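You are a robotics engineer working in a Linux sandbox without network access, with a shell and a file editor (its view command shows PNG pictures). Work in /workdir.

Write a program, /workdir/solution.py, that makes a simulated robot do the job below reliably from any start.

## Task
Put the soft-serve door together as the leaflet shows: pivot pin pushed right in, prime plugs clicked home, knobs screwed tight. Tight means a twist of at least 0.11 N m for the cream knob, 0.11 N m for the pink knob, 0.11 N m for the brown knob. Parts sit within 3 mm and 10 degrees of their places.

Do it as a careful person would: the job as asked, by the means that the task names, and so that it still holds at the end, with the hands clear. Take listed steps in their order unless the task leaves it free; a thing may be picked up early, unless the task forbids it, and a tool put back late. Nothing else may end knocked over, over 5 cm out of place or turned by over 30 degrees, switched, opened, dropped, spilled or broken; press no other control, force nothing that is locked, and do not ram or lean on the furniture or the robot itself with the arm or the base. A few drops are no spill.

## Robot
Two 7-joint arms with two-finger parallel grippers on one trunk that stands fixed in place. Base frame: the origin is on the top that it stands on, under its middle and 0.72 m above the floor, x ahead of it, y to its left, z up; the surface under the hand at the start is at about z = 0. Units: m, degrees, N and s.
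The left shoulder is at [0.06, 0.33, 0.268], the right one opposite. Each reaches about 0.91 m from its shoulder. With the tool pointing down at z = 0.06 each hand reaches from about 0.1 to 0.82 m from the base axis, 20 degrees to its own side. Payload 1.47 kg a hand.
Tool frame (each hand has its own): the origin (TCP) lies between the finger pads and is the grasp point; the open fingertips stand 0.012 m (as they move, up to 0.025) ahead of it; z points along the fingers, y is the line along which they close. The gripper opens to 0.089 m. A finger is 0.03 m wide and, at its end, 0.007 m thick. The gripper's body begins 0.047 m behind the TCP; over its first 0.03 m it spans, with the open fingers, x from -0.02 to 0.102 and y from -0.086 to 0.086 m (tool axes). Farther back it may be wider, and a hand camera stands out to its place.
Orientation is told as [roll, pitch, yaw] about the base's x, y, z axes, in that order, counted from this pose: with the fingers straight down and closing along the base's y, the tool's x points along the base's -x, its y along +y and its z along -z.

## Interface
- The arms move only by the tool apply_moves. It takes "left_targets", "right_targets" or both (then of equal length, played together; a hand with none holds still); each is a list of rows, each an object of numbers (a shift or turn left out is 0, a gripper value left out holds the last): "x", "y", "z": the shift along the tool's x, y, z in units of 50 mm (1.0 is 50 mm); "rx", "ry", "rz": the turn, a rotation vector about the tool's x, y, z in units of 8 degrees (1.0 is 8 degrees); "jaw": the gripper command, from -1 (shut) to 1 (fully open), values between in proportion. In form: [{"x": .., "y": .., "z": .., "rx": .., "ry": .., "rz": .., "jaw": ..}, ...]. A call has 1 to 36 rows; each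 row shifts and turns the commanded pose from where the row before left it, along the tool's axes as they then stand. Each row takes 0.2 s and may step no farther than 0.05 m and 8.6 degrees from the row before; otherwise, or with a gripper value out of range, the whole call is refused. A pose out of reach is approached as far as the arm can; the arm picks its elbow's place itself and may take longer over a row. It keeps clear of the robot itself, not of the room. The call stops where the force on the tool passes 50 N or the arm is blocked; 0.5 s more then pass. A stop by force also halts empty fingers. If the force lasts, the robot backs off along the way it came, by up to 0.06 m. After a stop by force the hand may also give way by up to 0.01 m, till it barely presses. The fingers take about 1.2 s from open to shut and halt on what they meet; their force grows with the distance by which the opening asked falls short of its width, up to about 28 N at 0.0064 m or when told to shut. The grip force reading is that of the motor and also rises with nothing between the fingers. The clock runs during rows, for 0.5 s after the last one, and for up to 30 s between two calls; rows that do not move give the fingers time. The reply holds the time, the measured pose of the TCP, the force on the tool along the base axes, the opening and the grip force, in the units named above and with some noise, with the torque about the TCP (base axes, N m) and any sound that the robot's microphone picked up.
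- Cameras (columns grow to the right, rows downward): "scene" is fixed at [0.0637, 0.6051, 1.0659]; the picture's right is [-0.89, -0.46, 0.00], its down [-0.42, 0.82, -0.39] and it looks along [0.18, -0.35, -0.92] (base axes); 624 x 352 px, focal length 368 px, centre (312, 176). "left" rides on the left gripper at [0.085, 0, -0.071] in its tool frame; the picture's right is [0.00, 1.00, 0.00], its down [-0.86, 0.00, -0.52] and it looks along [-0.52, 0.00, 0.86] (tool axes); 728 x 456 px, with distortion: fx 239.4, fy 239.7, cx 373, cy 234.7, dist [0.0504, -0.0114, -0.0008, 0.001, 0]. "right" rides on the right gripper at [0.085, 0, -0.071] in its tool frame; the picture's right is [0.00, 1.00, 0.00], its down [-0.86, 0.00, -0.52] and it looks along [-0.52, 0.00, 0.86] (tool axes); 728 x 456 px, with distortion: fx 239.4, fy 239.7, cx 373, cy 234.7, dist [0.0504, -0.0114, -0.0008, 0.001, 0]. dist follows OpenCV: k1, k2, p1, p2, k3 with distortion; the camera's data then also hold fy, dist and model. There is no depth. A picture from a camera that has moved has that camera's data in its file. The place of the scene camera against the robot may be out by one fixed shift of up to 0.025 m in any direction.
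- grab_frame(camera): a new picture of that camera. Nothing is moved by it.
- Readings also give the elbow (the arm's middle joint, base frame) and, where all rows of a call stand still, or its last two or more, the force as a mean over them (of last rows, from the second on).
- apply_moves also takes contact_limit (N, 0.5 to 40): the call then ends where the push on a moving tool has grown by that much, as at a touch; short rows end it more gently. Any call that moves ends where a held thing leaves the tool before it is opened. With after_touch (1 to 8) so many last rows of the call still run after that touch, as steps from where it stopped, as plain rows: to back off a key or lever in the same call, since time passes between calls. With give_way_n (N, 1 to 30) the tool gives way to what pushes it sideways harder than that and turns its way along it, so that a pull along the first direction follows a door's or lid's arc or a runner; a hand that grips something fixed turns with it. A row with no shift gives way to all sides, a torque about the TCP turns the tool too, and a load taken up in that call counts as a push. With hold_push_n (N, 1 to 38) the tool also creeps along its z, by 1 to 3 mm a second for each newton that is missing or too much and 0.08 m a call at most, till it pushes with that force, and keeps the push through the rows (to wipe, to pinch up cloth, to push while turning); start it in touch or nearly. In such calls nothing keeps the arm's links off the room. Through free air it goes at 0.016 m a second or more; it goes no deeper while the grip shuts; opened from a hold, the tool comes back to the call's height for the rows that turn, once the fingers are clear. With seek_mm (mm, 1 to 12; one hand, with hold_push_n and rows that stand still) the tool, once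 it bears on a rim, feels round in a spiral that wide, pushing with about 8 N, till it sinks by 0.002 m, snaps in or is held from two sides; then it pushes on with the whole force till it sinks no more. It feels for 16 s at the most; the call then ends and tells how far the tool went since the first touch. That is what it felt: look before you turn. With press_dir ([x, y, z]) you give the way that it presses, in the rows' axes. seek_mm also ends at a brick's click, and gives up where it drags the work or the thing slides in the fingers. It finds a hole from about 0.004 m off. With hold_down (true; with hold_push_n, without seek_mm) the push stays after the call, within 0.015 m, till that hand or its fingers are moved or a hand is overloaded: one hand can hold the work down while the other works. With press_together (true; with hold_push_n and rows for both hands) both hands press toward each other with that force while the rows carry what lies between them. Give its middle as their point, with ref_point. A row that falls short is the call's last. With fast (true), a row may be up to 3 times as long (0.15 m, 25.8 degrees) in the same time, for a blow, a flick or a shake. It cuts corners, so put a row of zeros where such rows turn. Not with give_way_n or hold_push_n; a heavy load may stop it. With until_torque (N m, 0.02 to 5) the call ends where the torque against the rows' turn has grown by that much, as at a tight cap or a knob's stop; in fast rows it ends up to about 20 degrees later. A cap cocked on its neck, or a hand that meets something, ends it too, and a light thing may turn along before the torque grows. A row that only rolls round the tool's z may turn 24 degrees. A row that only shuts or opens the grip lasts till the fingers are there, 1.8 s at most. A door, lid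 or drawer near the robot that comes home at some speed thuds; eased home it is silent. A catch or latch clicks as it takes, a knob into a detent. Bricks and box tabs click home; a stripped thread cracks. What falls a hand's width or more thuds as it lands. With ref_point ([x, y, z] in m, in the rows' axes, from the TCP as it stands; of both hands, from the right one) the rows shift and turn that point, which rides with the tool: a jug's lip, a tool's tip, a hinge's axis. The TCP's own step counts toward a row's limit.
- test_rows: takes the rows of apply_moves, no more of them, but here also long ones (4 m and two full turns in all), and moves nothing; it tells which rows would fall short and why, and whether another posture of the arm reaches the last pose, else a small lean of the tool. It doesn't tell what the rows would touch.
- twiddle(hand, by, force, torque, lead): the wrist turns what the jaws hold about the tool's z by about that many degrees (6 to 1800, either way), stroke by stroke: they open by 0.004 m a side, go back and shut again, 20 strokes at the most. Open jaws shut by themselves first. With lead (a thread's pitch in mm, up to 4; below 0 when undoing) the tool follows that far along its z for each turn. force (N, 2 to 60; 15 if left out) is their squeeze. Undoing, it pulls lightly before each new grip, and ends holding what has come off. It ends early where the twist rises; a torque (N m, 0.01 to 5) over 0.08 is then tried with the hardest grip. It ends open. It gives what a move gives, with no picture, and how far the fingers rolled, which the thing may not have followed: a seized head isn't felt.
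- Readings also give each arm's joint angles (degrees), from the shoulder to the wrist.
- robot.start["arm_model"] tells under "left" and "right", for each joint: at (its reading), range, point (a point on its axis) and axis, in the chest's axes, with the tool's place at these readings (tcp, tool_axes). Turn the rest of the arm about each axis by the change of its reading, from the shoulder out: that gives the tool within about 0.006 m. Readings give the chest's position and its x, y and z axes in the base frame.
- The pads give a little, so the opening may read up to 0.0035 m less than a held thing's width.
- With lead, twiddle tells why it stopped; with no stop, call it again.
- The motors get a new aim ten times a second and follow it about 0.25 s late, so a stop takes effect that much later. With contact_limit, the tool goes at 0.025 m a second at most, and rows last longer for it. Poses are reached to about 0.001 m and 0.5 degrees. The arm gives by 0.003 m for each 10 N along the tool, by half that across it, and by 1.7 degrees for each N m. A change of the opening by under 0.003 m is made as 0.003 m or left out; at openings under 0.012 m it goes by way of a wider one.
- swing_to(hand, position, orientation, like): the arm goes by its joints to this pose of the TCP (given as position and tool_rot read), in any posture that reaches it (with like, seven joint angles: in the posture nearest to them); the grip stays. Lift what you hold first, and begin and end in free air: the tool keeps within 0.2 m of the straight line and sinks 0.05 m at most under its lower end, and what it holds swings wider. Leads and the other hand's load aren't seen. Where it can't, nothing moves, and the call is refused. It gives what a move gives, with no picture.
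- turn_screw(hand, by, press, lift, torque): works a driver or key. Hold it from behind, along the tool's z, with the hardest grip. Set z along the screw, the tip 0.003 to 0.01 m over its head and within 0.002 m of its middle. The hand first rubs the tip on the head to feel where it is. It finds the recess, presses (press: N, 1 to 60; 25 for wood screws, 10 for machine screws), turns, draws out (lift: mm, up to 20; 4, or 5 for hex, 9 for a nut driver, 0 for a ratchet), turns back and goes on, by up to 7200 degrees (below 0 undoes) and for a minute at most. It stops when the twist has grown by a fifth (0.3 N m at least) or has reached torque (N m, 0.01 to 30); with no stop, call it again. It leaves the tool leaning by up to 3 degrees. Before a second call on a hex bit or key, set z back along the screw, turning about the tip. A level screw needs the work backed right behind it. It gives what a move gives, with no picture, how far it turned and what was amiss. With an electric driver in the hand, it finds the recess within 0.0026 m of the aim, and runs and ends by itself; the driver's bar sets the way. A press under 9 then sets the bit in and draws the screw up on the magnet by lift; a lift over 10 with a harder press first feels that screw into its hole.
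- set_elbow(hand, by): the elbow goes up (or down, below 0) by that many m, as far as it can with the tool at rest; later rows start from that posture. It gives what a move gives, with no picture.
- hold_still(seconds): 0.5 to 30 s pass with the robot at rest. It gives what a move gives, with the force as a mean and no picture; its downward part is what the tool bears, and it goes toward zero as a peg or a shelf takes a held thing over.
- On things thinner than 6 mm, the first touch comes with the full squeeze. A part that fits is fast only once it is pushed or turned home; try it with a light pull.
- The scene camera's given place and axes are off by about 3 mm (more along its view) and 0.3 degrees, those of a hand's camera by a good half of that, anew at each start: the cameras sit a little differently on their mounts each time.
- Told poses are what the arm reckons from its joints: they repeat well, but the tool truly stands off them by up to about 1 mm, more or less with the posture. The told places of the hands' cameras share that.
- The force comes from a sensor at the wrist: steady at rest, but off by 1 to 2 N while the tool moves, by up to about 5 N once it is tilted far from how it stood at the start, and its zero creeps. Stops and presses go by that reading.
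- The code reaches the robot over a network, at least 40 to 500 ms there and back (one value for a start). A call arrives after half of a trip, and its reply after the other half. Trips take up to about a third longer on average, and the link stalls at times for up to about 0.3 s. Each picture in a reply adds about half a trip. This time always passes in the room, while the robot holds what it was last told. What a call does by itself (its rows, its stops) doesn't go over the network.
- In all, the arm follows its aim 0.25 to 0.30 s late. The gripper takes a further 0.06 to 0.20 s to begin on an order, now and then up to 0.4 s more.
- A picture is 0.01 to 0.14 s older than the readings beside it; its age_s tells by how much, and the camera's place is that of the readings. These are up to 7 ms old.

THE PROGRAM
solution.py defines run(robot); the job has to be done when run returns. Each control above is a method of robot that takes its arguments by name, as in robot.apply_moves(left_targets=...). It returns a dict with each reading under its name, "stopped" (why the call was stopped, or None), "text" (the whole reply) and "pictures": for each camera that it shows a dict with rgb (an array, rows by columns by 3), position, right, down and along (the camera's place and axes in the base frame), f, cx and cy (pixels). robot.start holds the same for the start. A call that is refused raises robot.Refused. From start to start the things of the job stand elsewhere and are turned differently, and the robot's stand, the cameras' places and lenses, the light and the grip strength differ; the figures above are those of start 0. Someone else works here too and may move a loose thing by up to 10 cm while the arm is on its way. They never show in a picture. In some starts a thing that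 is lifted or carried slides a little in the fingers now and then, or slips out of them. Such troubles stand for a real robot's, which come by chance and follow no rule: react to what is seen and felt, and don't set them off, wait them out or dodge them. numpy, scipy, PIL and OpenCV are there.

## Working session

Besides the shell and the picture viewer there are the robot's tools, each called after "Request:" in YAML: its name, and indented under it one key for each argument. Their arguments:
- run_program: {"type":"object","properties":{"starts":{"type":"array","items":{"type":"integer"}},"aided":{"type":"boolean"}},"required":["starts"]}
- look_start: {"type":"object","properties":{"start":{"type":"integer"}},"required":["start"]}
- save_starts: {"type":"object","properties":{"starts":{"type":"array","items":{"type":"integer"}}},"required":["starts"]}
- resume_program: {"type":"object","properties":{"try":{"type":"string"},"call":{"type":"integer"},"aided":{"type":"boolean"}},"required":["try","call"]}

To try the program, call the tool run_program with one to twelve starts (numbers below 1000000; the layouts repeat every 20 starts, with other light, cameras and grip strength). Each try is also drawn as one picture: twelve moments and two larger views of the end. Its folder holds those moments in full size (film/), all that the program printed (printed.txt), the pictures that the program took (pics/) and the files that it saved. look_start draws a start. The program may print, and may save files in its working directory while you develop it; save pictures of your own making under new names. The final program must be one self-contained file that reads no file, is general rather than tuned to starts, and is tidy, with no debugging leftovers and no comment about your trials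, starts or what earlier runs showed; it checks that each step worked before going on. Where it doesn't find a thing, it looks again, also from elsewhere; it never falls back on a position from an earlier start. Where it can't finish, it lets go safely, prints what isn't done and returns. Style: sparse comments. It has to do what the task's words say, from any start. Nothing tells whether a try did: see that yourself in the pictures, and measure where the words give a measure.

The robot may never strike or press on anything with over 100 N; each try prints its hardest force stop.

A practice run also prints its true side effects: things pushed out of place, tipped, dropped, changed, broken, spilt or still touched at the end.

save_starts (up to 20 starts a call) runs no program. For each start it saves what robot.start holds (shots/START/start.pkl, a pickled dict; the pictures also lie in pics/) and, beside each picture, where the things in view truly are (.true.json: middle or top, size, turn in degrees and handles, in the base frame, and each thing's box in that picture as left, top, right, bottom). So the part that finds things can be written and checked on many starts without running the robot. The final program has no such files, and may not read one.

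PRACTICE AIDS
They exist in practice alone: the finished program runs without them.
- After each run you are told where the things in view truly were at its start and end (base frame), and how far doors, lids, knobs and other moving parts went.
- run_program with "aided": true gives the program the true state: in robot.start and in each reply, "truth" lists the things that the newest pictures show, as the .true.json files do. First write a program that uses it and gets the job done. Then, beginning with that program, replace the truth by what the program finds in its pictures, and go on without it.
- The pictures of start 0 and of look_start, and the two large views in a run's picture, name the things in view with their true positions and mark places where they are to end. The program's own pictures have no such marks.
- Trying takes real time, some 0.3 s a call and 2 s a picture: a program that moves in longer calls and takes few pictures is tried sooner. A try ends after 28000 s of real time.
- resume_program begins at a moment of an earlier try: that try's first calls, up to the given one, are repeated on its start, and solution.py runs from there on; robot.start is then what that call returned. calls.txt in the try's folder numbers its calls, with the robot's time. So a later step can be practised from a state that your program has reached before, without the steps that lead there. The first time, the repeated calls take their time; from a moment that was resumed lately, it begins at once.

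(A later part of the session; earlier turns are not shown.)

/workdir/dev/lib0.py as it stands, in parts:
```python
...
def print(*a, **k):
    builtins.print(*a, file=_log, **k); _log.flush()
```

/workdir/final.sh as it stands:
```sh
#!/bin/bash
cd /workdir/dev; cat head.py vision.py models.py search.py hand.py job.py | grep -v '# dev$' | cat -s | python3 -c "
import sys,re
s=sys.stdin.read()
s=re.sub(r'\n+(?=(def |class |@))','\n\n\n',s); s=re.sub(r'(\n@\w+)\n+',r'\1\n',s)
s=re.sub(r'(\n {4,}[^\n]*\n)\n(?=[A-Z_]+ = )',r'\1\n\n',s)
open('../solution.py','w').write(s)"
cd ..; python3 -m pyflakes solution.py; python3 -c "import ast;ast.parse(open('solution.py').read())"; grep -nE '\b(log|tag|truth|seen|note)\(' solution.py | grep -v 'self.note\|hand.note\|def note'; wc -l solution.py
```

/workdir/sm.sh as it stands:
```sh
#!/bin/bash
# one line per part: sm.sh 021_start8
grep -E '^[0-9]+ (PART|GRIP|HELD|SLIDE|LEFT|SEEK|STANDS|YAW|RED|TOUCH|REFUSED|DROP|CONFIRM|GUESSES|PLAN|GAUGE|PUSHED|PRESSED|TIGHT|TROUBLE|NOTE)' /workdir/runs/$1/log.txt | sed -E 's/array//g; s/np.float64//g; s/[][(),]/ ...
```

```bash
cd /workdir && cat dev/head.py dev/search.py dev/hand.py
```

```text
"""Puts the soft-serve door together, working from the hand cameras' pictures."""
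import math
from contextlib import suppress
from dataclasses import dataclass, replace
from functools import lru_cache
from itertools import islice, product

import cv2
import numpy as np
from scipy.spatial.transform import Rotation



def novelty(before, now):
    """For each pixel, how surely it shows something that the earlier picture from the same spot doesn't."""
    h, w = now.rgb.shape[:2]
    rays = now.rays(np.stack(np.meshgrid(np.arange(w), np.arange(h)), -1))
    ground = now.eye[:3, 3] + rays * (0.05 - now.eye[2, 3]) / np.minimum(rays[:, 2:], -0.1)
    old, near = before.sample(before.project(ground).reshape(h, w, 2)), np.ones((3, 3))
    change = np.maximum(cv2.erode(old, near) - now.rgb, now.rgb - cv2.dilate(old, near)).max(2) / (old.mean(2) + 0.15)
    return cv2.dilate(np.clip((change - 0.04) / 0.08, 0, 1) * (1 - greenness(now.rgb)), near)


def unmasked(view, parts):
    """A mask of the picture that is 0 where these parts show."""
    free = np.ones(view.rgb.shape[:2], np.uint8)
    for shape, T in parts:
        uv = view.project(carry(T, shape.edges(carry(inv(T), view.eye[:3, 3]))[0]))
        cv2.fillConvexPoly(free, cv2.convexHull(np.int32(uv.round())), 0)
    return cv2.erode(free, np.ones((3, 3)))


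def newcomers(views, news, bodies, moved, middle):
    """Clouds of points that look new from all sides and aren't where parts were moved from or to, the largest first."""
    points = np.mgrid[-30:660:5, -600:600:5, 3:170:6].reshape(3, -1).T * MM + (0, middle, 0)
    signs = []
    for view, new in zip(views, news):
        uv = view.project(points)
        free = cv2.erode(unmasked(view, moved), np.ones((3, 3)))
        signs.append(np.where(view.inside(uv) * view.sample(uv, free), view.sample(uv, new), np.nan))
    keep = np.nansum(signs, 0) > 1.4
    points, signs = points[keep], np.array(signs)[:, keep]
    signs[[view.covered(points, bodies) for view in views]] = np.nan
    keep = np.nansum(signs, 0) - 2 * np.nansum(1 - signs, 0) > 1.2
    for shape, T in moved:
        keep &= shape.gaps(carry(inv(T), points)) > 7
    points, clouds = points[keep], []
    while len(points) > 5 and len(clouds) < 8:
        distance = np.linalg.norm(points[:, None] - points[::len(points) // 300 + 1], axis=2)
        near = distance[:, (distance < 0.03).sum(0).argmax()] < 0.06
        clouds.append(points[near])
        points = points[~near]
    return clouds


def clues(view, new, parts, weight=1):
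    """Maps of how much each pixel speaks for an edge of the lost part, by direction, from blunt to sharp."""
    edges = weight * unmasked(view, parts) * (directions(view.rgb, new, 0.5) + 0.3 * new - 0.4)
    return [np.array([cv2.GaussianBlur(cv2.dilate(np.float32(e), np.ones((k, k))), (0, 0), blur) for e in edges], np.float16)
            for k, blur in ((5, 2), (3, 1.2), (1, 0.7))]


def evidence(views, shape, T, bodies):
    """The share of a shape's edges that the pictures confirm; those that run along known edges tell little."""
    hits = []
    for view in views:
        (_, uv, normal), (_, known, across) = view.edges([(shape, T)], bodies), view.edges(bodies, [(shape, T)])
        offset = uv[:, None] - known
        shared = (np.abs((offset * across).sum(2)) < 2) & (np.linalg.norm(offset, axis=2) < 7) & (np.abs(normal @ across.T) > 0.95)
        hits.extend(np.where(shared.any(1), 0.3, view.hits(uv, normal)))
    return sum(hits) / max(len(hits), 0.45 * support(views, [(shape, T)])[1] + 1)


def newness(views, news, shape, T, bodies, moved):
    """The share of a shape's edges that lie where the pictures show something new."""
    signs = []
    for view, new in zip(views, news):
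        uv = view.edges([(shape, T)], bodies)[1]
        if len(uv):
            signs.extend(view.sample(uv, new)[view.sample(uv, unmasked(view, moved)) > 0])
    return (sum(signs) + 10) / (len(signs) + 20)


def rate(views, maps, shape, turns, places):
    """How much of the shape's edges the maps bear out, for many poses at once."""
    step = (len(shape.marks) + 2 * len(shape.flanks)) // 48 + 1
    marks, flanks = shape.marks[::step], shape.flanks[::step]
    axis = turns[:, None, :, 2]
    centres = places[:, None] + axis * flanks[:, 3:4] * MM
    fixed = places[:, None] + marks[:, :3] @ turns.transpose(0, 2, 1) * MM
    tangents = np.concatenate([marks[:, 3:] @ turns.transpose(0, 2, 1), axis.repeat(2 * len(flanks), 1)], 1)
    score = np.minimum(np.concatenate([fixed, centres], 1)[..., 2].min(1) / MM + 1, 0) / 15
    for view, directed in zip(views, maps):
        side = np.cross(axis, places[:, None] - view.eye[:3, 3])
        side = side / np.linalg.norm(side, axis=2, keepdims=True) * flanks[:, 2:3] * MM
        local = carry(inv(view.eye), np.concatenate([fixed, centres + side, centres - side], 1)).astype(np.float32)
        along = (tangents @ view.eye[:3, :3]).astype(np.float32)
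        du, dv = np.moveaxis(along[..., :2] - local[..., :2] * along[..., 2:] / local[..., 2:], -1, 0)
        u, v = np.moveaxis(np.rint(view.pixels(local)).astype(int), -1, 0)
        k = np.rint(np.arctan2(-dv, du) * 8 / np.pi).astype(int) % 8
        hits = directed[k, v.clip(0, directed.shape[1] - 1), u.clip(0, directed.shape[2] - 1)] * np.minimum(np.hypot(du, dv), 1)
        score = score + np.maximum(hits.mean(1), -0.05)
    return score


def scatter(cloud, length, rng, count=20000):
    """Random poses, most of them lying, of a part that reaches into the cloud."""
    angles = np.c_[rng.uniform(0, 360, count), rng.normal(90, 20, count), rng.uniform(0, 360, count)]
    angles[::6, 1] = np.degrees(np.arccos(rng.uniform(-1, 1, len(angles[::6]))))
    turns = Rotation.from_euler('ZYZ', angles, degrees=True).as_matrix()
    return turns, rng.choice(cloud, count) - turns[:, :, 2] * rng.uniform(0, length * MM, (count, 1))


def variants(T, length, rng, count=8000):
    """Random poses close to T, rolled about the part's axis and turned end for end."""
    angles = np.c_[rng.uniform(0, 360, count), rng.normal(0, 6, count) + rng.choice((0, 180), count), rng.uniform(0, 360, count)]
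    turns = T[:3, :3] @ Rotation.from_euler('ZYZ', angles, degrees=True).as_matrix()
    middles = rng.normal(0, 3 * MM, (count, 3)) + carry(T, Z * length / 2 * MM)
    return turns, middles - turns[:, :, 2] * length / 2 * MM


def best_pose(views, maps, shape, length, poses, rng):
    """Improves the likeliest of many poses by ever smaller random steps. Gives the best one's score, and that pose."""
    turns, places = map(np.concatenate, zip(*poses))
    blunt = [m[0] for m in maps]
    scores = np.concatenate([rate(views, blunt, shape, turns[i:i + 5000], places[i:i + 5000]) for i in range(0, len(turns), 5000)])
    for keep, mm, level in ((300, 6, 0), (200, 4, 0), (150, 4, 1), (100, 3, 1), (80, 2, 1), (60, 2, 2), (40, 1, 2), (30, 1, 2)):
        best = np.argsort(-scores)[:keep]
        twist = rng.normal(0, mm / (length / 2 + 15), (keep, 24, 3)) * (1, 1, 3)
        shift = rng.normal(0, 0.7 * mm * MM, (keep, 24, 3))
        twist[:, 0] = shift[:, 0] = 0
        tried = turns[best, None] @ Rotation.from_rotvec(twist.reshape(-1, 3)).as_matrix().reshape(keep, -1, 3, 3)
        spots = places[best, None] + shift + (turns[best, None] - tried)[..., 2] * length / 2 * MM
        rated = rate(views, [m[level] for m in maps], shape, tried.reshape(-1, 3, 3), spots.reshape(-1, 3)).reshape(keep, -1)
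        won = np.arange(keep), rated.argmax(1)
        turns, places, scores = tried[won], spots[won], rated[won]
    i = scores.argmax()
    return scores[i], np.r_[np.c_[turns[i], places[i]], [[0, 0, 0, 1]]]


class Trouble(Exception):
    """A step did not go as planned."""


class Lost(Trouble):
    """A part is not where it should be."""


class Stuck(Trouble):
    """The part in the fingers does not go in."""


class Hand:
    """One arm with its gripper and camera."""

    def __init__(self, robot, side):
        self.robot, self.side = robot, side
        model = robot.start['arm_model'][side]
        chest = np.array(robot.start['chest position'])
        self.zero, self.limits = np.array(model['at']), np.array(model['range'])
        self.pivots = np.array(model['point']) + chest
        self.axes = np.array(model['axis']) / np.linalg.norm(model['axis'], axis=1)[:, None]
        self.rest = pose(np.array(model['tcp']) + chest)
        self.rest[:3, :3] = np.array(model['tool_axes']).T
        self.base = self.pivots[0, :2]
        self.trim, self.knocks = np.eye(4), 0
        self.note(robot.start)
        self.aim = self.pose

    def note(self, reply):
        self.pose = pose(reply[self.side + '_position'])
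        self.pose[:3, :3] = Rotation.from_euler('xyz', reply[self.side + '_tool_rot'], degrees=True).as_matrix() @ DOWN[:3, :3]
        self.opening, self.squeeze = reply[self.side + '_opening'] / MM, reply[self.side + '_grip_force']
        self.stopped, self.text = reply.get('stopped'), reply.get('text', '')
        self.slipped = 'left the tool' in (self.stopped or '')
        note(self, reply)  # dev
        if self.slipped:
            self.aim = self.pose
            if self.squeeze < 0.6 or self.opening < 1:
                raise Lost('it slipped out of the fingers')
        if 'passed its limit' in (self.stopped or ''):
            self.aim, self.knocks = self.pose, self.knocks + 1
            if self.knocks > 3:
                raise Trouble('the arm keeps running into something')

    def holds(self, width):
        return self.squeeze > 0.6 and abs(self.opening - width) < 2.5

    def chain(self, joints):
        T, points, axes = np.eye(4), [], []
        for p, a, angle in zip(self.pivots, self.axes, joints - self.zero):
            points.append(carry(T, p))
            axes.append(T[:3, :3] @ a)
            T = T @ pose(p, a * angle) @ pose(-p)
        return T @ self.rest, np.array(points), np.array(axes)

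    def posture(self, goal):
        """Joint angles that reach the goal with the elbow upright."""
        out = goal[:2, 3] - self.base
        q = np.array([np.degrees(np.arctan2(out[1], out[0])) * self.axes[0, 2], -10, 0, 110, 0, 80, 0.0])
        q[6] = apart(self.chain(q)[0], goal)[3:] @ (self.rest[:3, :3].T @ self.axes[6])
        free = [0, 1, 3, 4, 5, 6]
        for _ in range(60):
            T, points, axes = self.chain(q)
            miss = np.r_[goal[:3, 3] - T[:3, 3], 0.3 * T[:3, :3] @ np.radians(apart(T, goal)[3:])]
            if np.linalg.norm(miss) < 2e-4:
                break
            J = np.vstack([np.cross(axes, T[:3, 3] - points).T, 0.3 * axes.T])[:, free]
            step = np.degrees(np.linalg.solve(J.T @ J + 1e-4 * np.eye(6), J.T @ miss))
            q[free] += step * min(1, 15 / np.abs(step).max())
        q[6] = (q[6] + 180) % 360 - 180
        return q

    def reaches(self, goal):
        q = self.posture(goal)
        margin = np.array([5, 5, 5, 2.5, 5, 5, 9])
        camera = carry(goal, (0.1, 0, -0.06))[:2]
        return (np.all((q > self.limits[:, 0] + margin) & (q < self.limits[:, 1] - margin))
                and np.abs(apart(self.chain(q)[0], goal)).max() < 1 and np.linalg.norm(camera - self.base) > 0.17)

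    def forearm(self, goal):
        """Points along the middle of the forearm and the wrist when the tool is at the goal."""
        elbow, wrist, _, flange = self.chain(self.posture(goal))[1][3:]
        return np.r_[np.linspace(elbow, wrist, 12), np.linspace(wrist, flange, 5)]

    def swing(self, goal):
        angles = Rotation.from_matrix((goal @ DOWN)[:3, :3]).as_euler('xyz', degrees=True)
        try:
            self.note(self.robot.swing_to(hand=self.side, position=goal[:3, 3].tolist(), orientation=angles.tolist(),
                                          like=self.posture(goal).tolist()))
        except self.robot.Refused:
            log('REFUSED', brief(goal))  # dev
            return False
        self.aim = self.pose if self.stopped else goal
        return self.swing(goal) if self.slipped else not self.stopped

    def rows(self, goal, step=45):
        way = apart(self.aim, goal)
        n = min(36, int(max(np.linalg.norm(way[:3]) / step, np.linalg.norm(way[3:]) / 8)) + 1)
        poses = [self.aim @ nudge(way * i / n) for i in range(n + 1)]
        return [dict(zip(('x', 'y', 'z', 'rx', 'ry', 'rz'), (apart(a, b) / (50, 50, 50, 8, 8, 8)).tolist()))
                for a, b in zip(poses, poses[1:])]

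    def play(self, rows, **options):
        self.note(self.robot.apply_moves(**{self.side + '_targets': rows}, **options))

    def can_move(self, goal):
        return 'fall short' not in self.robot.test_rows(**{self.side + '_targets': self.rows(goal)})['text']

    def move(self, goal, step=45, **options):
        """Goes in a straight line, by step mm a row at most; tells whether it got there."""
        start, way = self.aim, apart(self.aim, goal)
        self.play(self.rows(goal, step), **options)
        if self.slipped:
            return self.move(goal, step, **options)
        if not self.stopped and 'out of reach' not in self.text:
            self.aim = goal
            return True
        if "row's line" in self.text:
            self.aim = start @ nudge(way * (apart(start, self.pose)[:3] @ way[:3]) / max(way[:3] @ way[:3], 1e-6))
        else:
            self.aim = self.pose
        return False

    def seek(self, direction, push):
        """Feels round for the opening while pushing along a direction of the base frame."""
        self.play([{}] * 3, hold_push_n=push, seek_mm=3, press_dir=(self.aim[:3, :3].T @ direction).tolist())
        self.aim = self.pose

    def caught(self):
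        """Whether something keeps the held part from being lifted."""
        start = self.aim
        free = self.move(raised(start, 5), 1, contact_limit=3)
        self.move(start)
        return not free

    def lean_on(self, force):
        """Pushes along the tool for a moment, giving way to the sides."""
        self.play([{}] * 6, hold_push_n=force, give_way_n=3)
        self.aim = self.pose

    def rise(self):
        if height(self.aim) < CRUISE - 5:
            self.move(lifted_to(self.aim, CRUISE))

    def travel(self, goal):
        """Goes up, across and down to the goal; tells whether it got there."""
        self.rise()
        if not self.swing(lifted_to(goal, max(CRUISE, height(goal)))):
            return False
        return height(goal) >= CRUISE or (self.can_move(goal) and self.move(goal))

    def jaws(self, width):
        self.play([{'jaw': float(np.clip(width / 44.4 - 1, -1, 1))}])
        if self.slipped:
            self.jaws(width)
        elif self.stopped:
            self.aim = self.pose

    def set_down(self, lowest, opening):
        """Lowers what the fingers hold till it bears on something, and lets go."""
        self.move(lifted_to(self.aim, lowest), 1.5, contact_limit=2)
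        self.jaws(opening)

    def look(self):
        reply = self.robot.grab_frame(camera=self.side)
        seen(self, reply)  # dev
        return View(reply['pictures'][self.side], self.pose[:3, 3], self.opening, self.trim)
```

```bash
cd /workdir && ./final.sh && sed -n 10,520p solution.py
```

```text
1705 solution.py
from scipy.spatial.transform import Rotation

MM = 0.001
X, Y, Z = np.eye(3)


def pose(p=(0, 0, 0), turn=(0, 0, 0)):
    """A 4 x 4 pose from a place (m) and a rotation vector (degrees)."""
    T = np.eye(4)
    T[:3, :3] = Rotation.from_rotvec(np.radians(turn)).as_matrix()
    T[:3, 3] = p
    return T


def at(x=0.0, y=0.0, z=0.0, yaw=0.0):
    """A level pose from millimetres and degrees."""
    return pose(np.array([x, y, z]) * MM, (0, 0, yaw))


def nudge(v):
    """A small pose change: three shifts (mm) and three turns (degrees)."""
    return pose(np.asarray(v[:3]) * MM, v[3:])


def inv(T):
    out = np.eye(4)
    out[:3, :3] = T[:3, :3].T
    out[:3, 3] = -T[:3, :3].T @ T[:3, 3]
    return out


def carry(T, points):
    return np.asarray(points) @ T[:3, :3].T + T[:3, 3]


def apart(A, B):
    """B as seen from A: shifts in mm, turns in degrees."""
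    D = inv(A) @ B
    return np.r_[D[:3, 3] / MM, np.degrees(Rotation.from_matrix(D[:3, :3]).as_rotvec())]


def heading(T):
    return np.degrees(np.arctan2(T[1, 0], T[0, 0]))


def slant(T):
    """The angle (degrees) between a pose's z axis and the upright."""
    return np.degrees(np.arccos(np.clip(T[2, 2], -1, 1)))


def height(T):
    return T[2, 3] / MM


def raised(T, mm):
    return at(z=mm) @ T


def lifted_to(T, z):
    return raised(T, z - height(T))


DOWN = pose(turn=(0, 180, 0))
CRUISE = 330
MOUNT = at(85, 0, -71) @ pose(turn=(0, -31.2, 0)) @ at(yaw=90)


class Shape:
    """Edges to match in pictures, and the solids that hide edges. Given in mm."""

    def __init__(self, spacing=3.0):
        self.spacing = spacing
        self.marks = np.zeros((0, 6))
        self.flanks = np.zeros((0, 5))
        self.boxes = []
        self.drums = []

    def line(self, a, b):
        a, b = np.array(a, float), np.array(b, float)
        n = max(1, int(np.linalg.norm(b - a) / self.spacing))
        points = a + np.outer((np.arange(n) + 1) / (n + 1), b - a)
        self.marks = np.r_[self.marks, np.c_[points, np.tile((b - a) / np.linalg.norm(b - a), (n, 1))]]
        return self

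    def loop(self, *corners):
        for a, b in zip(corners, corners[1:] + corners[:1]):
            self.line(a, b)
        return self

    def frame(self, x0, x1, y0, y1, z):
        return self.loop((x0, y0, z), (x1, y0, z), (x1, y1, z), (x0, y1, z))

    def ring(self, centre, r, u=X, v=Y):
        a = np.linspace(0, 2 * np.pi, max(16, 4 * int(2 * r / self.spacing)), endpoint=False)[:, None]
        self.marks = np.r_[self.marks, np.c_[centre + r * (np.cos(a) * u + np.sin(a) * v), np.cos(a) * v - np.sin(a) * u]]
        return self

    def solid(self, x0, x1, y0, y1, z0, z1):
        self.boxes.append(np.sort([[x0, y0, z0], [x1, y1, z1]], axis=0))
        return self

    def box(self, x0, x1, y0, y1, z0, z1, foot=False):
        for x in (x0, x1):
            for y in (y0, y1):
                self.line((x, y, z0), (x, y, z1))
        for z in (z0, z1) if foot else (z1,):
            self.frame(x0, x1, y0, y1, z)
        return self.solid(x0, x1, y0, y1, z0, z1)

    def lathe(self, *profile, x=0.0, y=0.0):
        """A body of revolution about z, from (radius, height) pairs going upward."""
        for (r0, z0), (r1, z1) in zip(profile, profile[1:]):
            if z1 > z0:
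                n = max(1, int(1.5 * np.hypot(r1 - r0, z1 - z0) / self.spacing))
                t = (np.arange(n) + 0.5) / n
                rows = [(x, y, r0 + s * (r1 - r0), z0 + s * (z1 - z0), (r1 - r0) / (z1 - z0)) for s in t]
                self.flanks = np.r_[self.flanks, rows]
                self.drums.append((x, y, min(r0, r1), z0, z1))
        return self

    def edges(self, eye):
        """Edge points and tangents (m) for an eye in the shape's frame, and which of them can show."""
        x, y, r, z, k = self.flanks.T
        ex, ey, ez = eye / MM
        c = (r + k * (ez - z)) / np.hypot(ex - x, ey - y)
        out, real = [self.marks], [np.ones(len(self.marks), bool)]
        for side in (-1, 1):
            a = np.arctan2(ey - y, ex - x) + side * np.arccos(np.clip(c, -1, 1))
            out.append(np.c_[x + r * np.cos(a), y + r * np.sin(a), z, k * np.cos(a), k * np.sin(a), np.ones(len(z))])
            real.append(np.abs(c) < 0.98)
        out = np.vstack(out)
        return out[:, :3] * MM, out[:, 3:], np.concatenate(real)

    def outline(self):
        """Points (m) all round the shape."""
        x, y, r, z, _ = self.flanks.T
        return np.vstack([self.marks[:, :3]] + [np.c_[x + r * np.cos(a), y + r * np.sin(a), z] for a in np.arange(0, 6.2, np.pi / 6)]) * MM

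    def hides(self, eye, points, grow=-0.25):
        """Which points lie behind this shape's solids, made larger by grow (mm)."""
        o = eye / MM
        d = points / MM - o
        d[np.abs(d) < 1e-9] = 1e-9
        hidden = np.zeros(len(points), bool)
        for lo, hi in self.boxes:
            a, b = (lo - grow - o) / d, (hi + grow - o) / d
            near, far = np.minimum(a, b).max(1), np.maximum(a, b).min(1)
            hidden |= (near < far) & (near < 1) & (far > 0)
        dd = d[:, 0] ** 2 + d[:, 1] ** 2
        for x, y, r, z0, z1 in self.drums:
            mid = -(d[:, :2] @ (o[:2] - (x, y))) / dd
            gap = mid ** 2 - (np.sum((o[:2] - (x, y)) ** 2) - (r + grow) ** 2) / dd
            half = np.sqrt(np.maximum(gap, 0))
            a, b = (z0 - grow - o[2]) / d[:, 2], (z1 + grow - o[2]) / d[:, 2]
            near, far = np.maximum(mid - half, np.minimum(a, b)), np.minimum(mid + half, np.maximum(a, b))
            hidden |= (gap > 0) & (near < far) & (near < 1) & (far > 0)
        return hidden

    def gaps(self, points, upright=False):
        """How far (mm) each point stays from the solids. The room under upright ones can't be reached and counts as solid."""
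        p, gaps, below = points / MM, [np.full(len(points), 99.0)], 999 * upright
        for lo, hi in self.boxes:
            gaps.append(np.sqrt(np.square(p - p.clip(lo - below * Z, hi)) @ (1, 1, 1)))
        for x, y, r, z0, z1 in self.drums:
            across, along = np.hypot(p[:, 0] - x, p[:, 1] - y) - r, np.maximum(z0 - below - p[:, 2], p[:, 2] - z1)
            gaps.append(np.hypot(np.maximum(across, 0), np.maximum(along, 0)))
        return np.min(gaps, 0)


def reach_of_tips(opening):
    """How far the fingertips stand ahead of the TCP (mm) at this opening (mm)."""
    return 12 + np.sqrt(55 ** 2 - (opening / 2 - 8.9) ** 2) - 42.04


def hand_shape(opening):
    half, tip = opening / 2, reach_of_tips(opening)
    shape = Shape().solid(-30, 30, -90, 90, -90, -49)
    for s in (-1, 1):
        shape.solid(-16, 16, s * (half + 0.2), s * (half + 9), tip - 45, tip)
        shape.solid(-14, 14, s * (half + 1), s * (half + 14), tip - 60, tip - 17)
        shape.solid(-20, 20, s * (half + 1), s * 90, -75, tip - 43)
    return shape


@lru_cache
def hand_outline(opening):
    """Points (m) on the hand's underside: those of the fingers, and those of the rest."""
    half, tip = opening / 2, reach_of_tips(opening)
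    fingers = Shape()
    body = Shape(5).frame(-26, 30, -53, 53, -46).frame(-34, 34, -54, 54, -80).frame(-58, -34, -18, 18, -82).frame(72, 112, -20, 20, -66)
    for z in (-130, -180, -230):
        body.ring((0, 0, z), 48)
    for s in (-1, 1):
        fingers.frame(-15.5, 15.5, s * half, s * (half + 7.5), tip).frame(-15.5, 15.5, s * half, s * (half + 13), tip - 12)
        fingers.frame(-16, 16, s * half, s * (half + 17), tip - 45)
        for x in (-7, 7):
            body.line((x, s * (half + 17), tip - 45), (x, s * (56 + 0.45 * opening), -36 - 0.25 * opening))
    return fingers.marks[:, :3] * MM, body.marks[:, :3] * MM


class View:
    """One picture of a hand camera, with the hand's state when it was taken."""

    def __init__(self, pic, tcp, opening, trim):
        self.rgb = cv2.GaussianBlur(pic['rgb'].astype(np.float32) / 255, (0, 0), 0.6)
        u, _, vt = np.linalg.svd(np.c_[pic['right'], pic['down'], pic['along']])
        self.tool = pose(tcp)
        self.tool[:3, :3] = u @ vt @ MOUNT[:3, :3].T
        self.eye = self.tool @ MOUNT @ trim
        self.hand = hand_shape(opening), self.tool
        self.focal = np.array([pic['f'], pic.get('fy', pic['f'])])
        self.centre = np.array([pic['cx'], pic['cy']])
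        self.dist = np.array(pic.get('dist', np.zeros(5)), float)

    def pixels(self, local):
        """Pixels of points given in the camera's frame."""
        k1, k2, p1, p2, k3 = self.dist
        x, y = np.clip(local[..., :2] / np.maximum(local[..., 2:], 1e-3), -1.9, 1.9).T
        r2 = x * x + y * y
        s = 1 + r2 * (k1 + r2 * (k2 + r2 * k3))
        bent = np.array([x * s + 2 * p1 * x * y + p2 * (r2 + 2 * x * x), y * s + p1 * (r2 + 2 * y * y) + 2 * p2 * x * y])
        return bent.T * self.focal + self.centre

    def project(self, points):
        return self.pixels(carry(inv(self.eye), points))

    def inside(self, uv, margin=6):
        h, w = self.rgb.shape[:2]
        return (uv[..., 0] > margin) & (uv[..., 0] < w - margin) & (uv[..., 1] > margin) & (uv[..., 1] < h - margin)

    def sample(self, uv, image=None):
        image = self.rgb if image is None else image
        flat = uv.reshape(-1, 2).astype(np.float32)
        pad = np.r_[flat, np.zeros((-len(flat) % 512, 2), np.float32)].reshape(-1, 512, 2)
        out = cv2.remap(image, pad, None, cv2.INTER_LINEAR, borderMode=cv2.BORDER_REPLICATE)
        return out.reshape((-1,) + image.shape[2:])[:len(flat)].reshape(uv.shape[:-1] + image.shape[2:])

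    def contrast(self, uv, normal, offsets):
        """Edge strength across each point's normal, at each offset (px)."""
        tangent = normal[:, ::-1] * (1, -1)
        s = np.r_[offsets[0] - 0.5, offsets, offsets[-1] + 0.5]
        grid = uv[:, None, None] + s[:, None, None] * normal[:, None, None] + np.array([[-1.5], [0], [1.5]]) * tangent[:, None, None]
        colour = self.sample(grid).mean(2)
        step = colour[:, 2:] - colour[:, :-2]
        grey = step.mean(2)
        tint = np.linalg.norm(step - grey[..., None], axis=2)
        return np.hypot(grey, 1.5 * tint) / (colour[:, 1:-1].mean(2) + 0.25)

    def rays(self, uv):
        K = np.array([[self.focal[0], 0, self.centre[0]], [0, self.focal[1], self.centre[1]], [0, 0, 1]])
        flat = cv2.undistortPoints(np.reshape(uv, (-1, 1, 2)).astype(float), K, self.dist)[:, 0]
        return np.c_[flat, np.ones(len(flat))] @ self.eye[:3, :3].T

    def covered(self, points, bodies):
        hidden = np.zeros(len(points), bool)
        for shape, T in bodies + [self.hand]:
            hidden |= shape.hides(carry(inv(T), self.eye[:3, 3]), carry(inv(T), points))
        return hidden

    def clear_pixels(self):
        """A mask of the picture that is 1 where the hand is not in the way."""
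        h, w = self.rgb.shape[:2]
        uv = np.stack(np.meshgrid(np.arange(2, w, 4), np.arange(2, h, 4)), -1)
        free = ~self.covered(self.eye[:3, 3] + self.rays(uv), []).reshape(uv.shape[:2])
        return cv2.resize(cv2.erode(free.astype(np.uint8), np.ones((3, 3))), (w, h)).astype(np.float32)

    def edges(self, bodies, others):
        """The bodies' edge points that show here, with their pixels and normals."""
        points, tangents = [], []
        for shape, T in bodies:
            p, t, real = shape.edges(carry(inv(T), self.eye[:3, 3]))
            points.append(carry(T, p[real]))
            tangents.append(t[real] @ T[:3, :3].T)
        points, tangents = np.vstack(points), np.vstack(tangents)
        uv = self.project(points)
        normal = (self.project(points + tangents * 1e-4) - uv)[:, ::-1] * (1, -1)
        length = np.linalg.norm(normal, axis=1)
        keep = self.inside(uv) & (length > 0.02) & (carry(inv(self.eye), points)[:, 2] > 0.03)
        keep &= ~self.covered(points, bodies + others)
        return points[keep], uv[keep], normal[keep] / length[keep, None]

    def nearest_edges(self, uv, normal, reach):
        """For each point, the offset (px) of the likeliest edge within reach, and its strength from 0 to 1."""
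        s = np.arange(-reach - 0.5, reach + 0.51, 0.5)
        g = self.contrast(uv, normal, s)
        peaks = (g[:, 1:-1] >= g[:, :-2]) & (g[:, 1:-1] > g[:, 2:])
        merit = peaks * np.sqrt(g[:, 1:-1]) * np.exp(-0.5 * (s[1:-1] / (0.6 * reach)) ** 2)
        k, i = merit.argmax(1) + 1, np.arange(len(uv))
        a, b, c = g[i, k - 1], g[i, k], g[i, k + 1]
        found = peaks.any(1)
        return found * (s[k] + 0.25 * (a - c) / np.minimum(a - 2 * b + c, -1e-9)), found * np.clip((b - 0.03) / 0.08, 0, 1)

    def hits(self, uv, normal):
        """For each point, how surely an edge runs through it, from 0 to 1."""
        if not len(uv):
            return np.zeros(0)
        offset, strength = self.nearest_edges(uv, normal, 2)
        return np.minimum(2 * strength, 1) / (1 + (offset / 1.1) ** 4)


def placed(members, frame):
    return [(shape, frame @ T) for shape, T in members]


def clearance(points, bodies):
    return min(shape.gaps(carry(inv(T), points)).min() for shape, T in bodies)


def support(views, bodies, others=()):
    """The share of the bodies' visible edges that the pictures confirm, and how many points that rests on."""
    hits = [hit for view in views for hit in view.hits(*view.edges(bodies, list(others))[1:])]
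    return (np.mean(hits) if hits else 0.0), len(hits)


def held_support(views, shape, T):
    """The share of a held shape's edges that show in all views."""
    _, uv, normal = views[0].edges([(shape, T)], [])
    return np.min([view.hits(uv, normal) for view in views], 0).sum() / (len(uv) + 5)


def explained(views, shape, T):
    """How much of the pictures a held shape accounts for, going mostly by the edges that run across them."""
    _, uv, normal = views[0].edges([(shape, T)], [])
    return (np.min([view.hits(uv, normal) for view in views], 0) - 0.25) @ (1 + 2 * np.abs(normal[:, 1]))


def scan(views, shape, moved, values, others=()):
    """How well the shape shows at the pose moved(value), for each value, going by the edges that shift with it.

    An edge has to show at the same pixels in all views, as those of a held thing do while the background changes.
    """
    view, scores = views[0], []
    for value in values:
        T = moved(value)
        points, uv, normal = view.edges([(shape, T)], list(others))
        shift = view.project(carry(moved(value + 1) @ inv(T), points)) - uv
        weight = np.clip(np.abs((shift * normal).sum(1)) / 0.4, 0, 1) ** 2
        scores.append(np.min([v.hits(uv, normal) for v in views], 0) @ weight / (weight.sum() + 1))
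    return np.array(scores)


def fit(views, members, frame, sigma, others=(), reaches=(6, 4, 3, 2, 1.5), trim_sigma=(1e-6,) * 6):
    """Moves the frame till its members' edges lie on those in the pictures.

    sigma is how far it may be off, as for nudge. With trim_sigma the camera's seat on its mount is found too.
    """
    start, trim = frame, np.eye(4)
    prior = 1 / np.square(np.r_[sigma, trim_sigma])
    steps = [nudge(0.01 * e) for e in np.eye(6)]
    for reach in reaches:
        rows = [np.zeros((0, 14))]
        for view in views:
            points, uv, normal = view.edges(placed(members, frame), list(others))
            if len(uv):
                own, seen = carry(inv(frame), points), carry(inv(view.eye), points)
                moved = [view.project(carry(frame @ D, own)) for D in steps] + [view.pixels(carry(inv(D), seen)) for D in steps]
                rows.append(np.c_[(((np.array(moved) - uv) * normal).sum(2) / 0.01).T, np.transpose(view.nearest_edges(uv, normal, reach))])
        rows = np.vstack(rows)
        J, offset, strength = rows[:, :12], rows[:, 12], rows[:, 13]
        step, drift = np.zeros(12), np.r_[apart(start, frame), apart(np.eye(4), trim)]
        for _ in range(8):
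            weight = strength / (1 + ((offset - J @ step) / (0.25 * reach)) ** 2)
            step = np.linalg.solve(J.T @ (J * weight[:, None]) + np.diag(prior), J.T @ (weight * offset) - prior * drift)
        frame, trim = frame @ nudge(step[:6]), trim @ nudge(step[6:])
        for view in views:
            view.eye = view.eye @ nudge(step[6:])
    return frame, trim


def greenness(rgb):
    r, g, b = np.moveaxis(rgb, -1, 0)
    return np.clip(((g - np.maximum(r, b)) / (g + 0.04) - 0.06) / 0.1, 0, 1)


def redness(rgb):
    r, g, b = np.moveaxis(rgb, -1, 0)
    return np.clip(((r - np.maximum(g, b)) / (r + 0.04) - 0.2) / 0.15, 0, 1)


def directions(image, weight=1, blur=0.8):
    """An image's edges, as a map for each of eight directions across them, counted from its first axis."""
    dx, dy = np.gradient(image / (cv2.blur(image.mean(2), (5, 5))[..., None] + 0.25), axis=(0, 1))
    tensor = (dx * dx - dy * dy).sum(2) + 2j * (dx * dy).sum(2)
    strength = weight * np.minimum(np.sqrt(np.abs(tensor)) / 0.07, 1)
    return np.array([cv2.GaussianBlur(np.float32(strength * np.cos(np.angle(tensor) - k * np.pi / 4)), (0, 0), blur) for k in range(8)])


def plan_edges(views, grid, z):
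    """The pictures' edges laid on the plane at height z: a map for each of eight directions, and one of greenness."""
    maps, green, count = 0, 0, 0
    points = np.c_[grid.reshape(-1, 2), np.full(grid[..., 0].size, z * MM)]
    for view in views:
        uv = view.project(points).reshape(grid.shape)
        ahead = (carry(inv(view.eye), points)[:, 2] > 0.03).reshape(grid.shape[:2])
        seen = view.inside(uv) * ahead * view.sample(uv, view.clear_pixels())
        top = view.sample(uv)
        maps = maps + seen * directions(top)
        green, count = green + seen * greenness(top), count + seen
    return (maps / np.maximum(count, 1)).astype(np.float32), (green / np.maximum(count, 1)).astype(np.float32)


def locate(views, members, middle, span, yaws, plate=None, cell=2 * MM):
    """The level poses within span of middle at which the members' upper edges match best.

    plate is a green face (x0, x1, y0, y1, z) that has to show there too.
    """
    marks = np.vstack([np.c_[carry(T, s.marks[:, :3] * MM), s.marks[:, 3:] @ T[:3, :3].T] for s, T in members])
    marks = marks[np.abs(marks[:, 5]) < 0.01]
    marks = marks[::len(marks) // 500 + 1]
    pad = int(np.linalg.norm(marks[:, :2], axis=1).max() / cell) + 2
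    nx, ny = (np.array(span) / cell).astype(int)
    grid = middle + cell * np.moveaxis(np.mgrid[-nx - pad:nx + pad + 1, -ny - pad:ny + pad + 1], 0, -1)
    levels = np.round(marks[:, 2] / MM / 2) * 2
    maps = {z: plan_edges(views, grid, z)[0] for z in np.unique(levels)}
    green = plan_edges(views, grid, plate[4])[1] if plate else None

    def window(image, point):
        i, j = np.round(point[:2] / cell).astype(int) + pad
        return image[i:i + 2 * nx + 1, j:j + 2 * ny + 1]

    found = []
    for yaw in yaws:
        turn = at(yaw=yaw)
        across = np.round((np.degrees(np.arctan2(marks[:, 4], marks[:, 3])) + yaw + 90) / 22.5).astype(int) % 8
        score = sum(window(maps[z][k], p) for z, k, p in zip(levels, across, carry(turn, marks[:, :3]))) / len(marks)
        if plate:
            spots = [(x * MM, y * MM, 0) for x in np.linspace(*plate[:2], 9)[1::2] for y in np.linspace(*plate[2:4], 13)[1::2]]
            score *= np.minimum(sum(window(green, p) for p in carry(turn, spots)) / len(spots) / 0.5, 1)
        i, j = np.unravel_index(score.argmax(), score.shape)
        found.append((score[i, j], pose((*grid[i + pad, j + pad], 0)) @ turn))
    return sorted(found, key=lambda f: -f[0])[:3]


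def door_shape():
    s = Shape(4).frame(-21.4, 21.7, -120, 120, 125).solid(-21.4, 21.7, -120, 120, 65, 125)
    for y in (-55, 0, 55):
        s.ring((0, y, 125), 17.6)
    for side in (-1, 1):
        s.ring((2, side * 102, 124.6), 5.05)
        s.box(-46.3, -21.3, side * 8.8, side * 46.2, 138, 158.3).box(-46.3, -21.3, side * 63.8, side * 78, 138, 158.3)
        s.box(35.7, 49.8, side * 24, side * 86, 119, 134).frame(40.9, 44.5, side * 29.6, side * 80.2, 134)
        s.solid(36, 45, side * 124, side * 151, 0, 107)
    return s.solid(-46, -22.3, -78, 78, 112, 138).solid(26, 36, -140, 140, 20, 124).solid(-30, 56, -152, 152, 0, 4)


def seal_rack_shape():
    s = Shape(4).box(-30, 30, -85, 85, 3, 11)
    for y in (-55, 0, 55):
        s.box(-23.5, 23.5, y - 4, y + 4, 11, 19)
    return s


def lever_rack_shape():
    s = Shape(4).box(-70, 140, -90, 90, 3, 15).box(-65, -45, -80, 80, 15, 35)
    s.drums += [(70, y, 2.5, 15, 23) for y in (-55, 0, 55)]
    return s.solid(113, 137, 58, 66, 15, 38).solid(113, 137, -44, -36.5, 15, 38)


def valve_shape():
    s = Shape(2.5).lathe((9, 2), (9, 53), (12.4, 55), (12.4, 65.5), (12.4, 82)).ring((0, 0, 82), 12.4)
    s.drums.pop()
    for side in (-1, 1):
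        y = side * 4.05
        s.loop((-11.7, y, 65.5), (11.7, y, 65.5), (11.7, y, 82), (-11.7, y, 82))
        s.solid(-9, 9, y, side * 8, 65.5, 82).solid(-5, 5, y, side * 11.5, 65.5, 82)
    s.marks = s.marks[np.abs(s.marks[:, 1]) > 4]
    for z in (2, 10.6, 12.6, 44.5, 46.5):
        s.ring((0, 0, z), 9)
    return s.ring((0, 0, 55), 12.4)


def leaflet_zone():
    s = Shape()
    for z in range(0, 270, 30):
        s.solid(0.59 * z - 96, 96, -210, 210, z, z + 30)
    return s


DOOR = door_shape()
MAST = Shape().lathe((45, 0), (45, 1000))
LEAFLET = Shape(6).frame(-96, 96, -210, 210, 3).loop((-96, -210, 3), (57, -210, 261), (57, 210, 261), (-96, 210, 3))
LEAFLET_ZONE = leaflet_zone()
SEAL_RACK = seal_rack_shape()
VALVE_RACK = Shape(4).box(-75, 85, -85, 85, 3, 41.6)
LEVER_RACK = lever_rack_shape()
SEAL = Shape(3).ring((0, 0, 2), 17).ring((0, 0, 2), 12.4)
SEAL.drums += [(14.7 * np.cos(a), 14.7 * np.sin(a), 1.5, 1, 3) for a in np.arange(0, 6.2, np.pi / 8)]
LINER = (Shape(3).lathe((6.3, 0), (10.2, 15), (11.9, 15), (11.9, 81), (17, 81), (17, 90))
         .ring((0, 0, 90), 17).ring((0, 0, 81), 17).ring((0, 0, 90), 9.3).ring((0, 0, 15), 11.9))
VALVE = valve_shape()
LEVER = (Shape(2).box(-9, 9, -8, 8, 0, 21, foot=True).box(9, 40, -3, 3, 12, 19.5, foot=True)
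         .lathe((5.5, 21), (5.5, 60.5), (2.7, 60.5), (2.7, 71)).ring((0, 0, 60.5), 5.4).ring((0, 0, 71), 2.6)
         .ring((0, 8, 10.2), 3.1, X, Z).ring((0, -8, 10.2), 3.1, X, Z))
PIN = Shape(3).lathe((2.8, 0), (2.8, 154.5), (8.7, 154.5), (8.7, 173.5)).ring((0, 0, 155.3), 8.7).ring((0, 0, 174), 7.8)
CARD = Shape(3).box(-1.5, 1.5, -25, 25, 0, 60, foot=True)
PLUG = Shape(2).lathe((4.8, 1), (4.8, 22.6), (9, 22.6), (9, 39)).ring((0, 0, 40), 7.8).ring((0, 0, 22.6), 9).ring((0, 0, 1), 4.8)
KNOB = Shape(2.5).lathe((9, 0), (9, 12), (11.2, 21), (12.6, 29), (12.6, 41), (10.8, 45), (7.2, 47.5)).ring((0, 0, 0), 9)


def novelty(before, now):
    """For each pixel, how surely it shows something that the earlier picture from the same spot doesn't."""
    h, w = now.rgb.shape[:2]
    rays = now.rays(np.stack(np.meshgrid(np.arange(w), np.arange(h)), -1))
    ground = now.eye[:3, 3] + rays * (0.05 - now.eye[2, 3]) / np.minimum(rays[:, 2:], -0.1)
    old, near = before.sample(before.project(ground).reshape(h, w, 2)), np.ones((3, 3))
    change = np.maximum(cv2.erode(old, near) - now.rgb, now.rgb - cv2.dilate(old, near)).max(2) / (old.mean(2) + 0.15)
    return cv2.dilate(np.clip((change - 0.04) / 0.08, 0, 1) * (1 - greenness(now.rgb)), near)


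def unmasked(view, parts):
    """A mask of the picture that is 0 where these parts show."""
python3.13: No module named pyflakes
```

```bash
cd /workdir && cat > tmp/unused.py <<'EOF'
import ast,re,sys
src=open('solution.py').read()
tree=ast.parse(src)
names=[]
for n in ast.walk(tree):
    if isinstance(n,(ast.FunctionDef,ast.ClassDef)): names.append(n.name)
for n in tree.body:
    if isinstance(n,ast.Assign):
        for t in n.targets:
            names+= [x.id for x in ast.walk(t) if isinstance(x,ast.Name)]
    if isinstance(n,(ast.Import,ast.ImportFrom)):
        names+=[a.asname or a.name for a in n.names]
for nm in sorted(set(names)):
    if len(re.findall(r'\b'+re.escape(nm)+r'\b',src))<2: print('UNUSED',nm)
for f in ast.walk(tree):
    if isinstance(f,ast.FunctionDef):
        st={x.id for x in ast.walk(f) if isinstance(x,ast.Name) and isinstance(x.ctx,ast.Store)}|{a.arg for a in f.args.args}
        ld={x.id for x in ast.walk(f) if isinstance(x,ast.Name) and isinstance(x.ctx,ast.Load)}
        u=st-ld-{'_','self'}
        if u: print('LOCAL',f.name,u)
import builtins
defined=set(names)|set(dir(builtins))
for f in ast.walk(tree):
    if isinstance(f,ast.Name) and isinstance(f.ctx,ast.Store): defined.add(f.id)
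    if isinstance(f,ast.arg): defined.add(f.arg)
    if isinstance(f,ast.ExceptHandler) and f.name:
        defined.add(f.name)
        if not any(isinstance(x,ast.Name) and x.id==f.name for x in ast.walk(f)): print('EXC unused',f.name,f.lineno)
print('UNDEF',{x.id for x in ast.walk(tree) if isinstance(x,ast.Name)}-defined)
print('longest',max(len(l) for l in src.splitlines()), sum(len(l)>150 for l in src.splitlines()))
EOF
python3 tmp/unused.py; ls; cat ex.sh
```

```text
EXC unused lost 1375
UNDEF set()
longest 162 8
build.sh
dev
ex.sh
final.sh
lg.sh
mk.sh
pics
rs.sh
runs
shots
sm.sh
solution.py
start0
tmp
#!/bin/bash
# only parts with something unusual
for d in /workdir/runs/$1_*; do echo "# ${d##*_} snaps $(grep -c 'heard.*snap' $d/log.txt) tight $(grep -c ' TIGHT' $d/log.txt) thuds $(grep -c 'thud' $d/log.txt) $(grep -o 'so far: [0-9]* N' $d/log.txt | tail -1) $(head -1 $d/printed.txt 2>/dev/null | tr '\n' ' ')"; W=9000 /workdir/sm.sh ${d##*/} | grep -E 'NOTE|TROUBLE|stuck|GAUGE|TOUCH|CONFIRM|SLIDE' | sed -E 's/GRIP[^|]*\|//g; s/REFUSED[^|]*/R/g; s/CONFIRM/C/g; s/GUESSES ([-0-9.]*)[^|]*/G\1/g; s/PLAN/P/g; s/HELD (stuck|low)[^|]*\|//g; s/\|\|/|/g; s/(R\|)+/R|/g; s/NOTE dropped on purpose\|//g; s/NOTE //g; s/(C 0\.[0-9]+) -?[0-9]+ -?[0-9]+ (-?[0-9]+ [0-9]+) e /\1 \2 e/g; s/(P [a-z]+ [0-9.]+ [0-9]+) -?[0-9]+ -?[0-9]+ [0-9]+ (-?[0-9]+ -?[0-9]+) -?[0-9]+ [-0-9.]+ [-0-9.]+ ?\|/\1 \2|/g; s/(P [a-z]+) [0-9]+ -?[0-9]+ [0-9]+ (-?[0-9]+ -?[0-9]+) -?[0-9]+\.?\|/\1> \2|/g; s/the fingers met[^|]*\|//g; s/(\|(H|L|S|SEEK|YAW|RED|PUSHED|TIGHT) [^|]*)+\|?$/ ok/; s/\|H [^|]*//g; s/PRESSED[^|]*\|//g' | cut -c1-${W:-400}; done
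```

```bash
cd /workdir && sed -i "s/grep -v '# dev\$' | cat -s/grep -v '# dev\$' | sed 's\/except Lost as lost:\/except Lost:\/' | cat -s/; s/python3 -m pyflakes solution.py; /python3 tmp\/unused.py; /" final.sh && cat final.sh && ./final.sh && cp solution.py dev/final_v1.py
```

```text
#!/bin/bash
cd /workdir/dev; cat head.py vision.py models.py search.py hand.py job.py | grep -v '# dev$' | sed 's/except Lost as lost:/except Lost:/' | cat -s | python3 -c "
import sys,re
s=sys.stdin.read()
s=re.sub(r'\n+(?=(def |class |@))','\n\n\n',s); s=re.sub(r'(\n@\w+)\n+',r'\1\n',s)
s=re.sub(r'(\n {4,}[^\n]*\n)\n(?=[A-Z_]+ = )',r'\1\n\n',s)
open('../solution.py','w').write(s)"
cd ..; python3 tmp/unused.py; python3 -c "import ast;ast.parse(open('solution.py').read())"; grep -nE '\b(log|tag|truth|seen|note)\(' solution.py | grep -v 'self.note\|hand.note\|def note'; wc -l solution.py
UNDEF set()
longest 162 8
1705 solution.py
```

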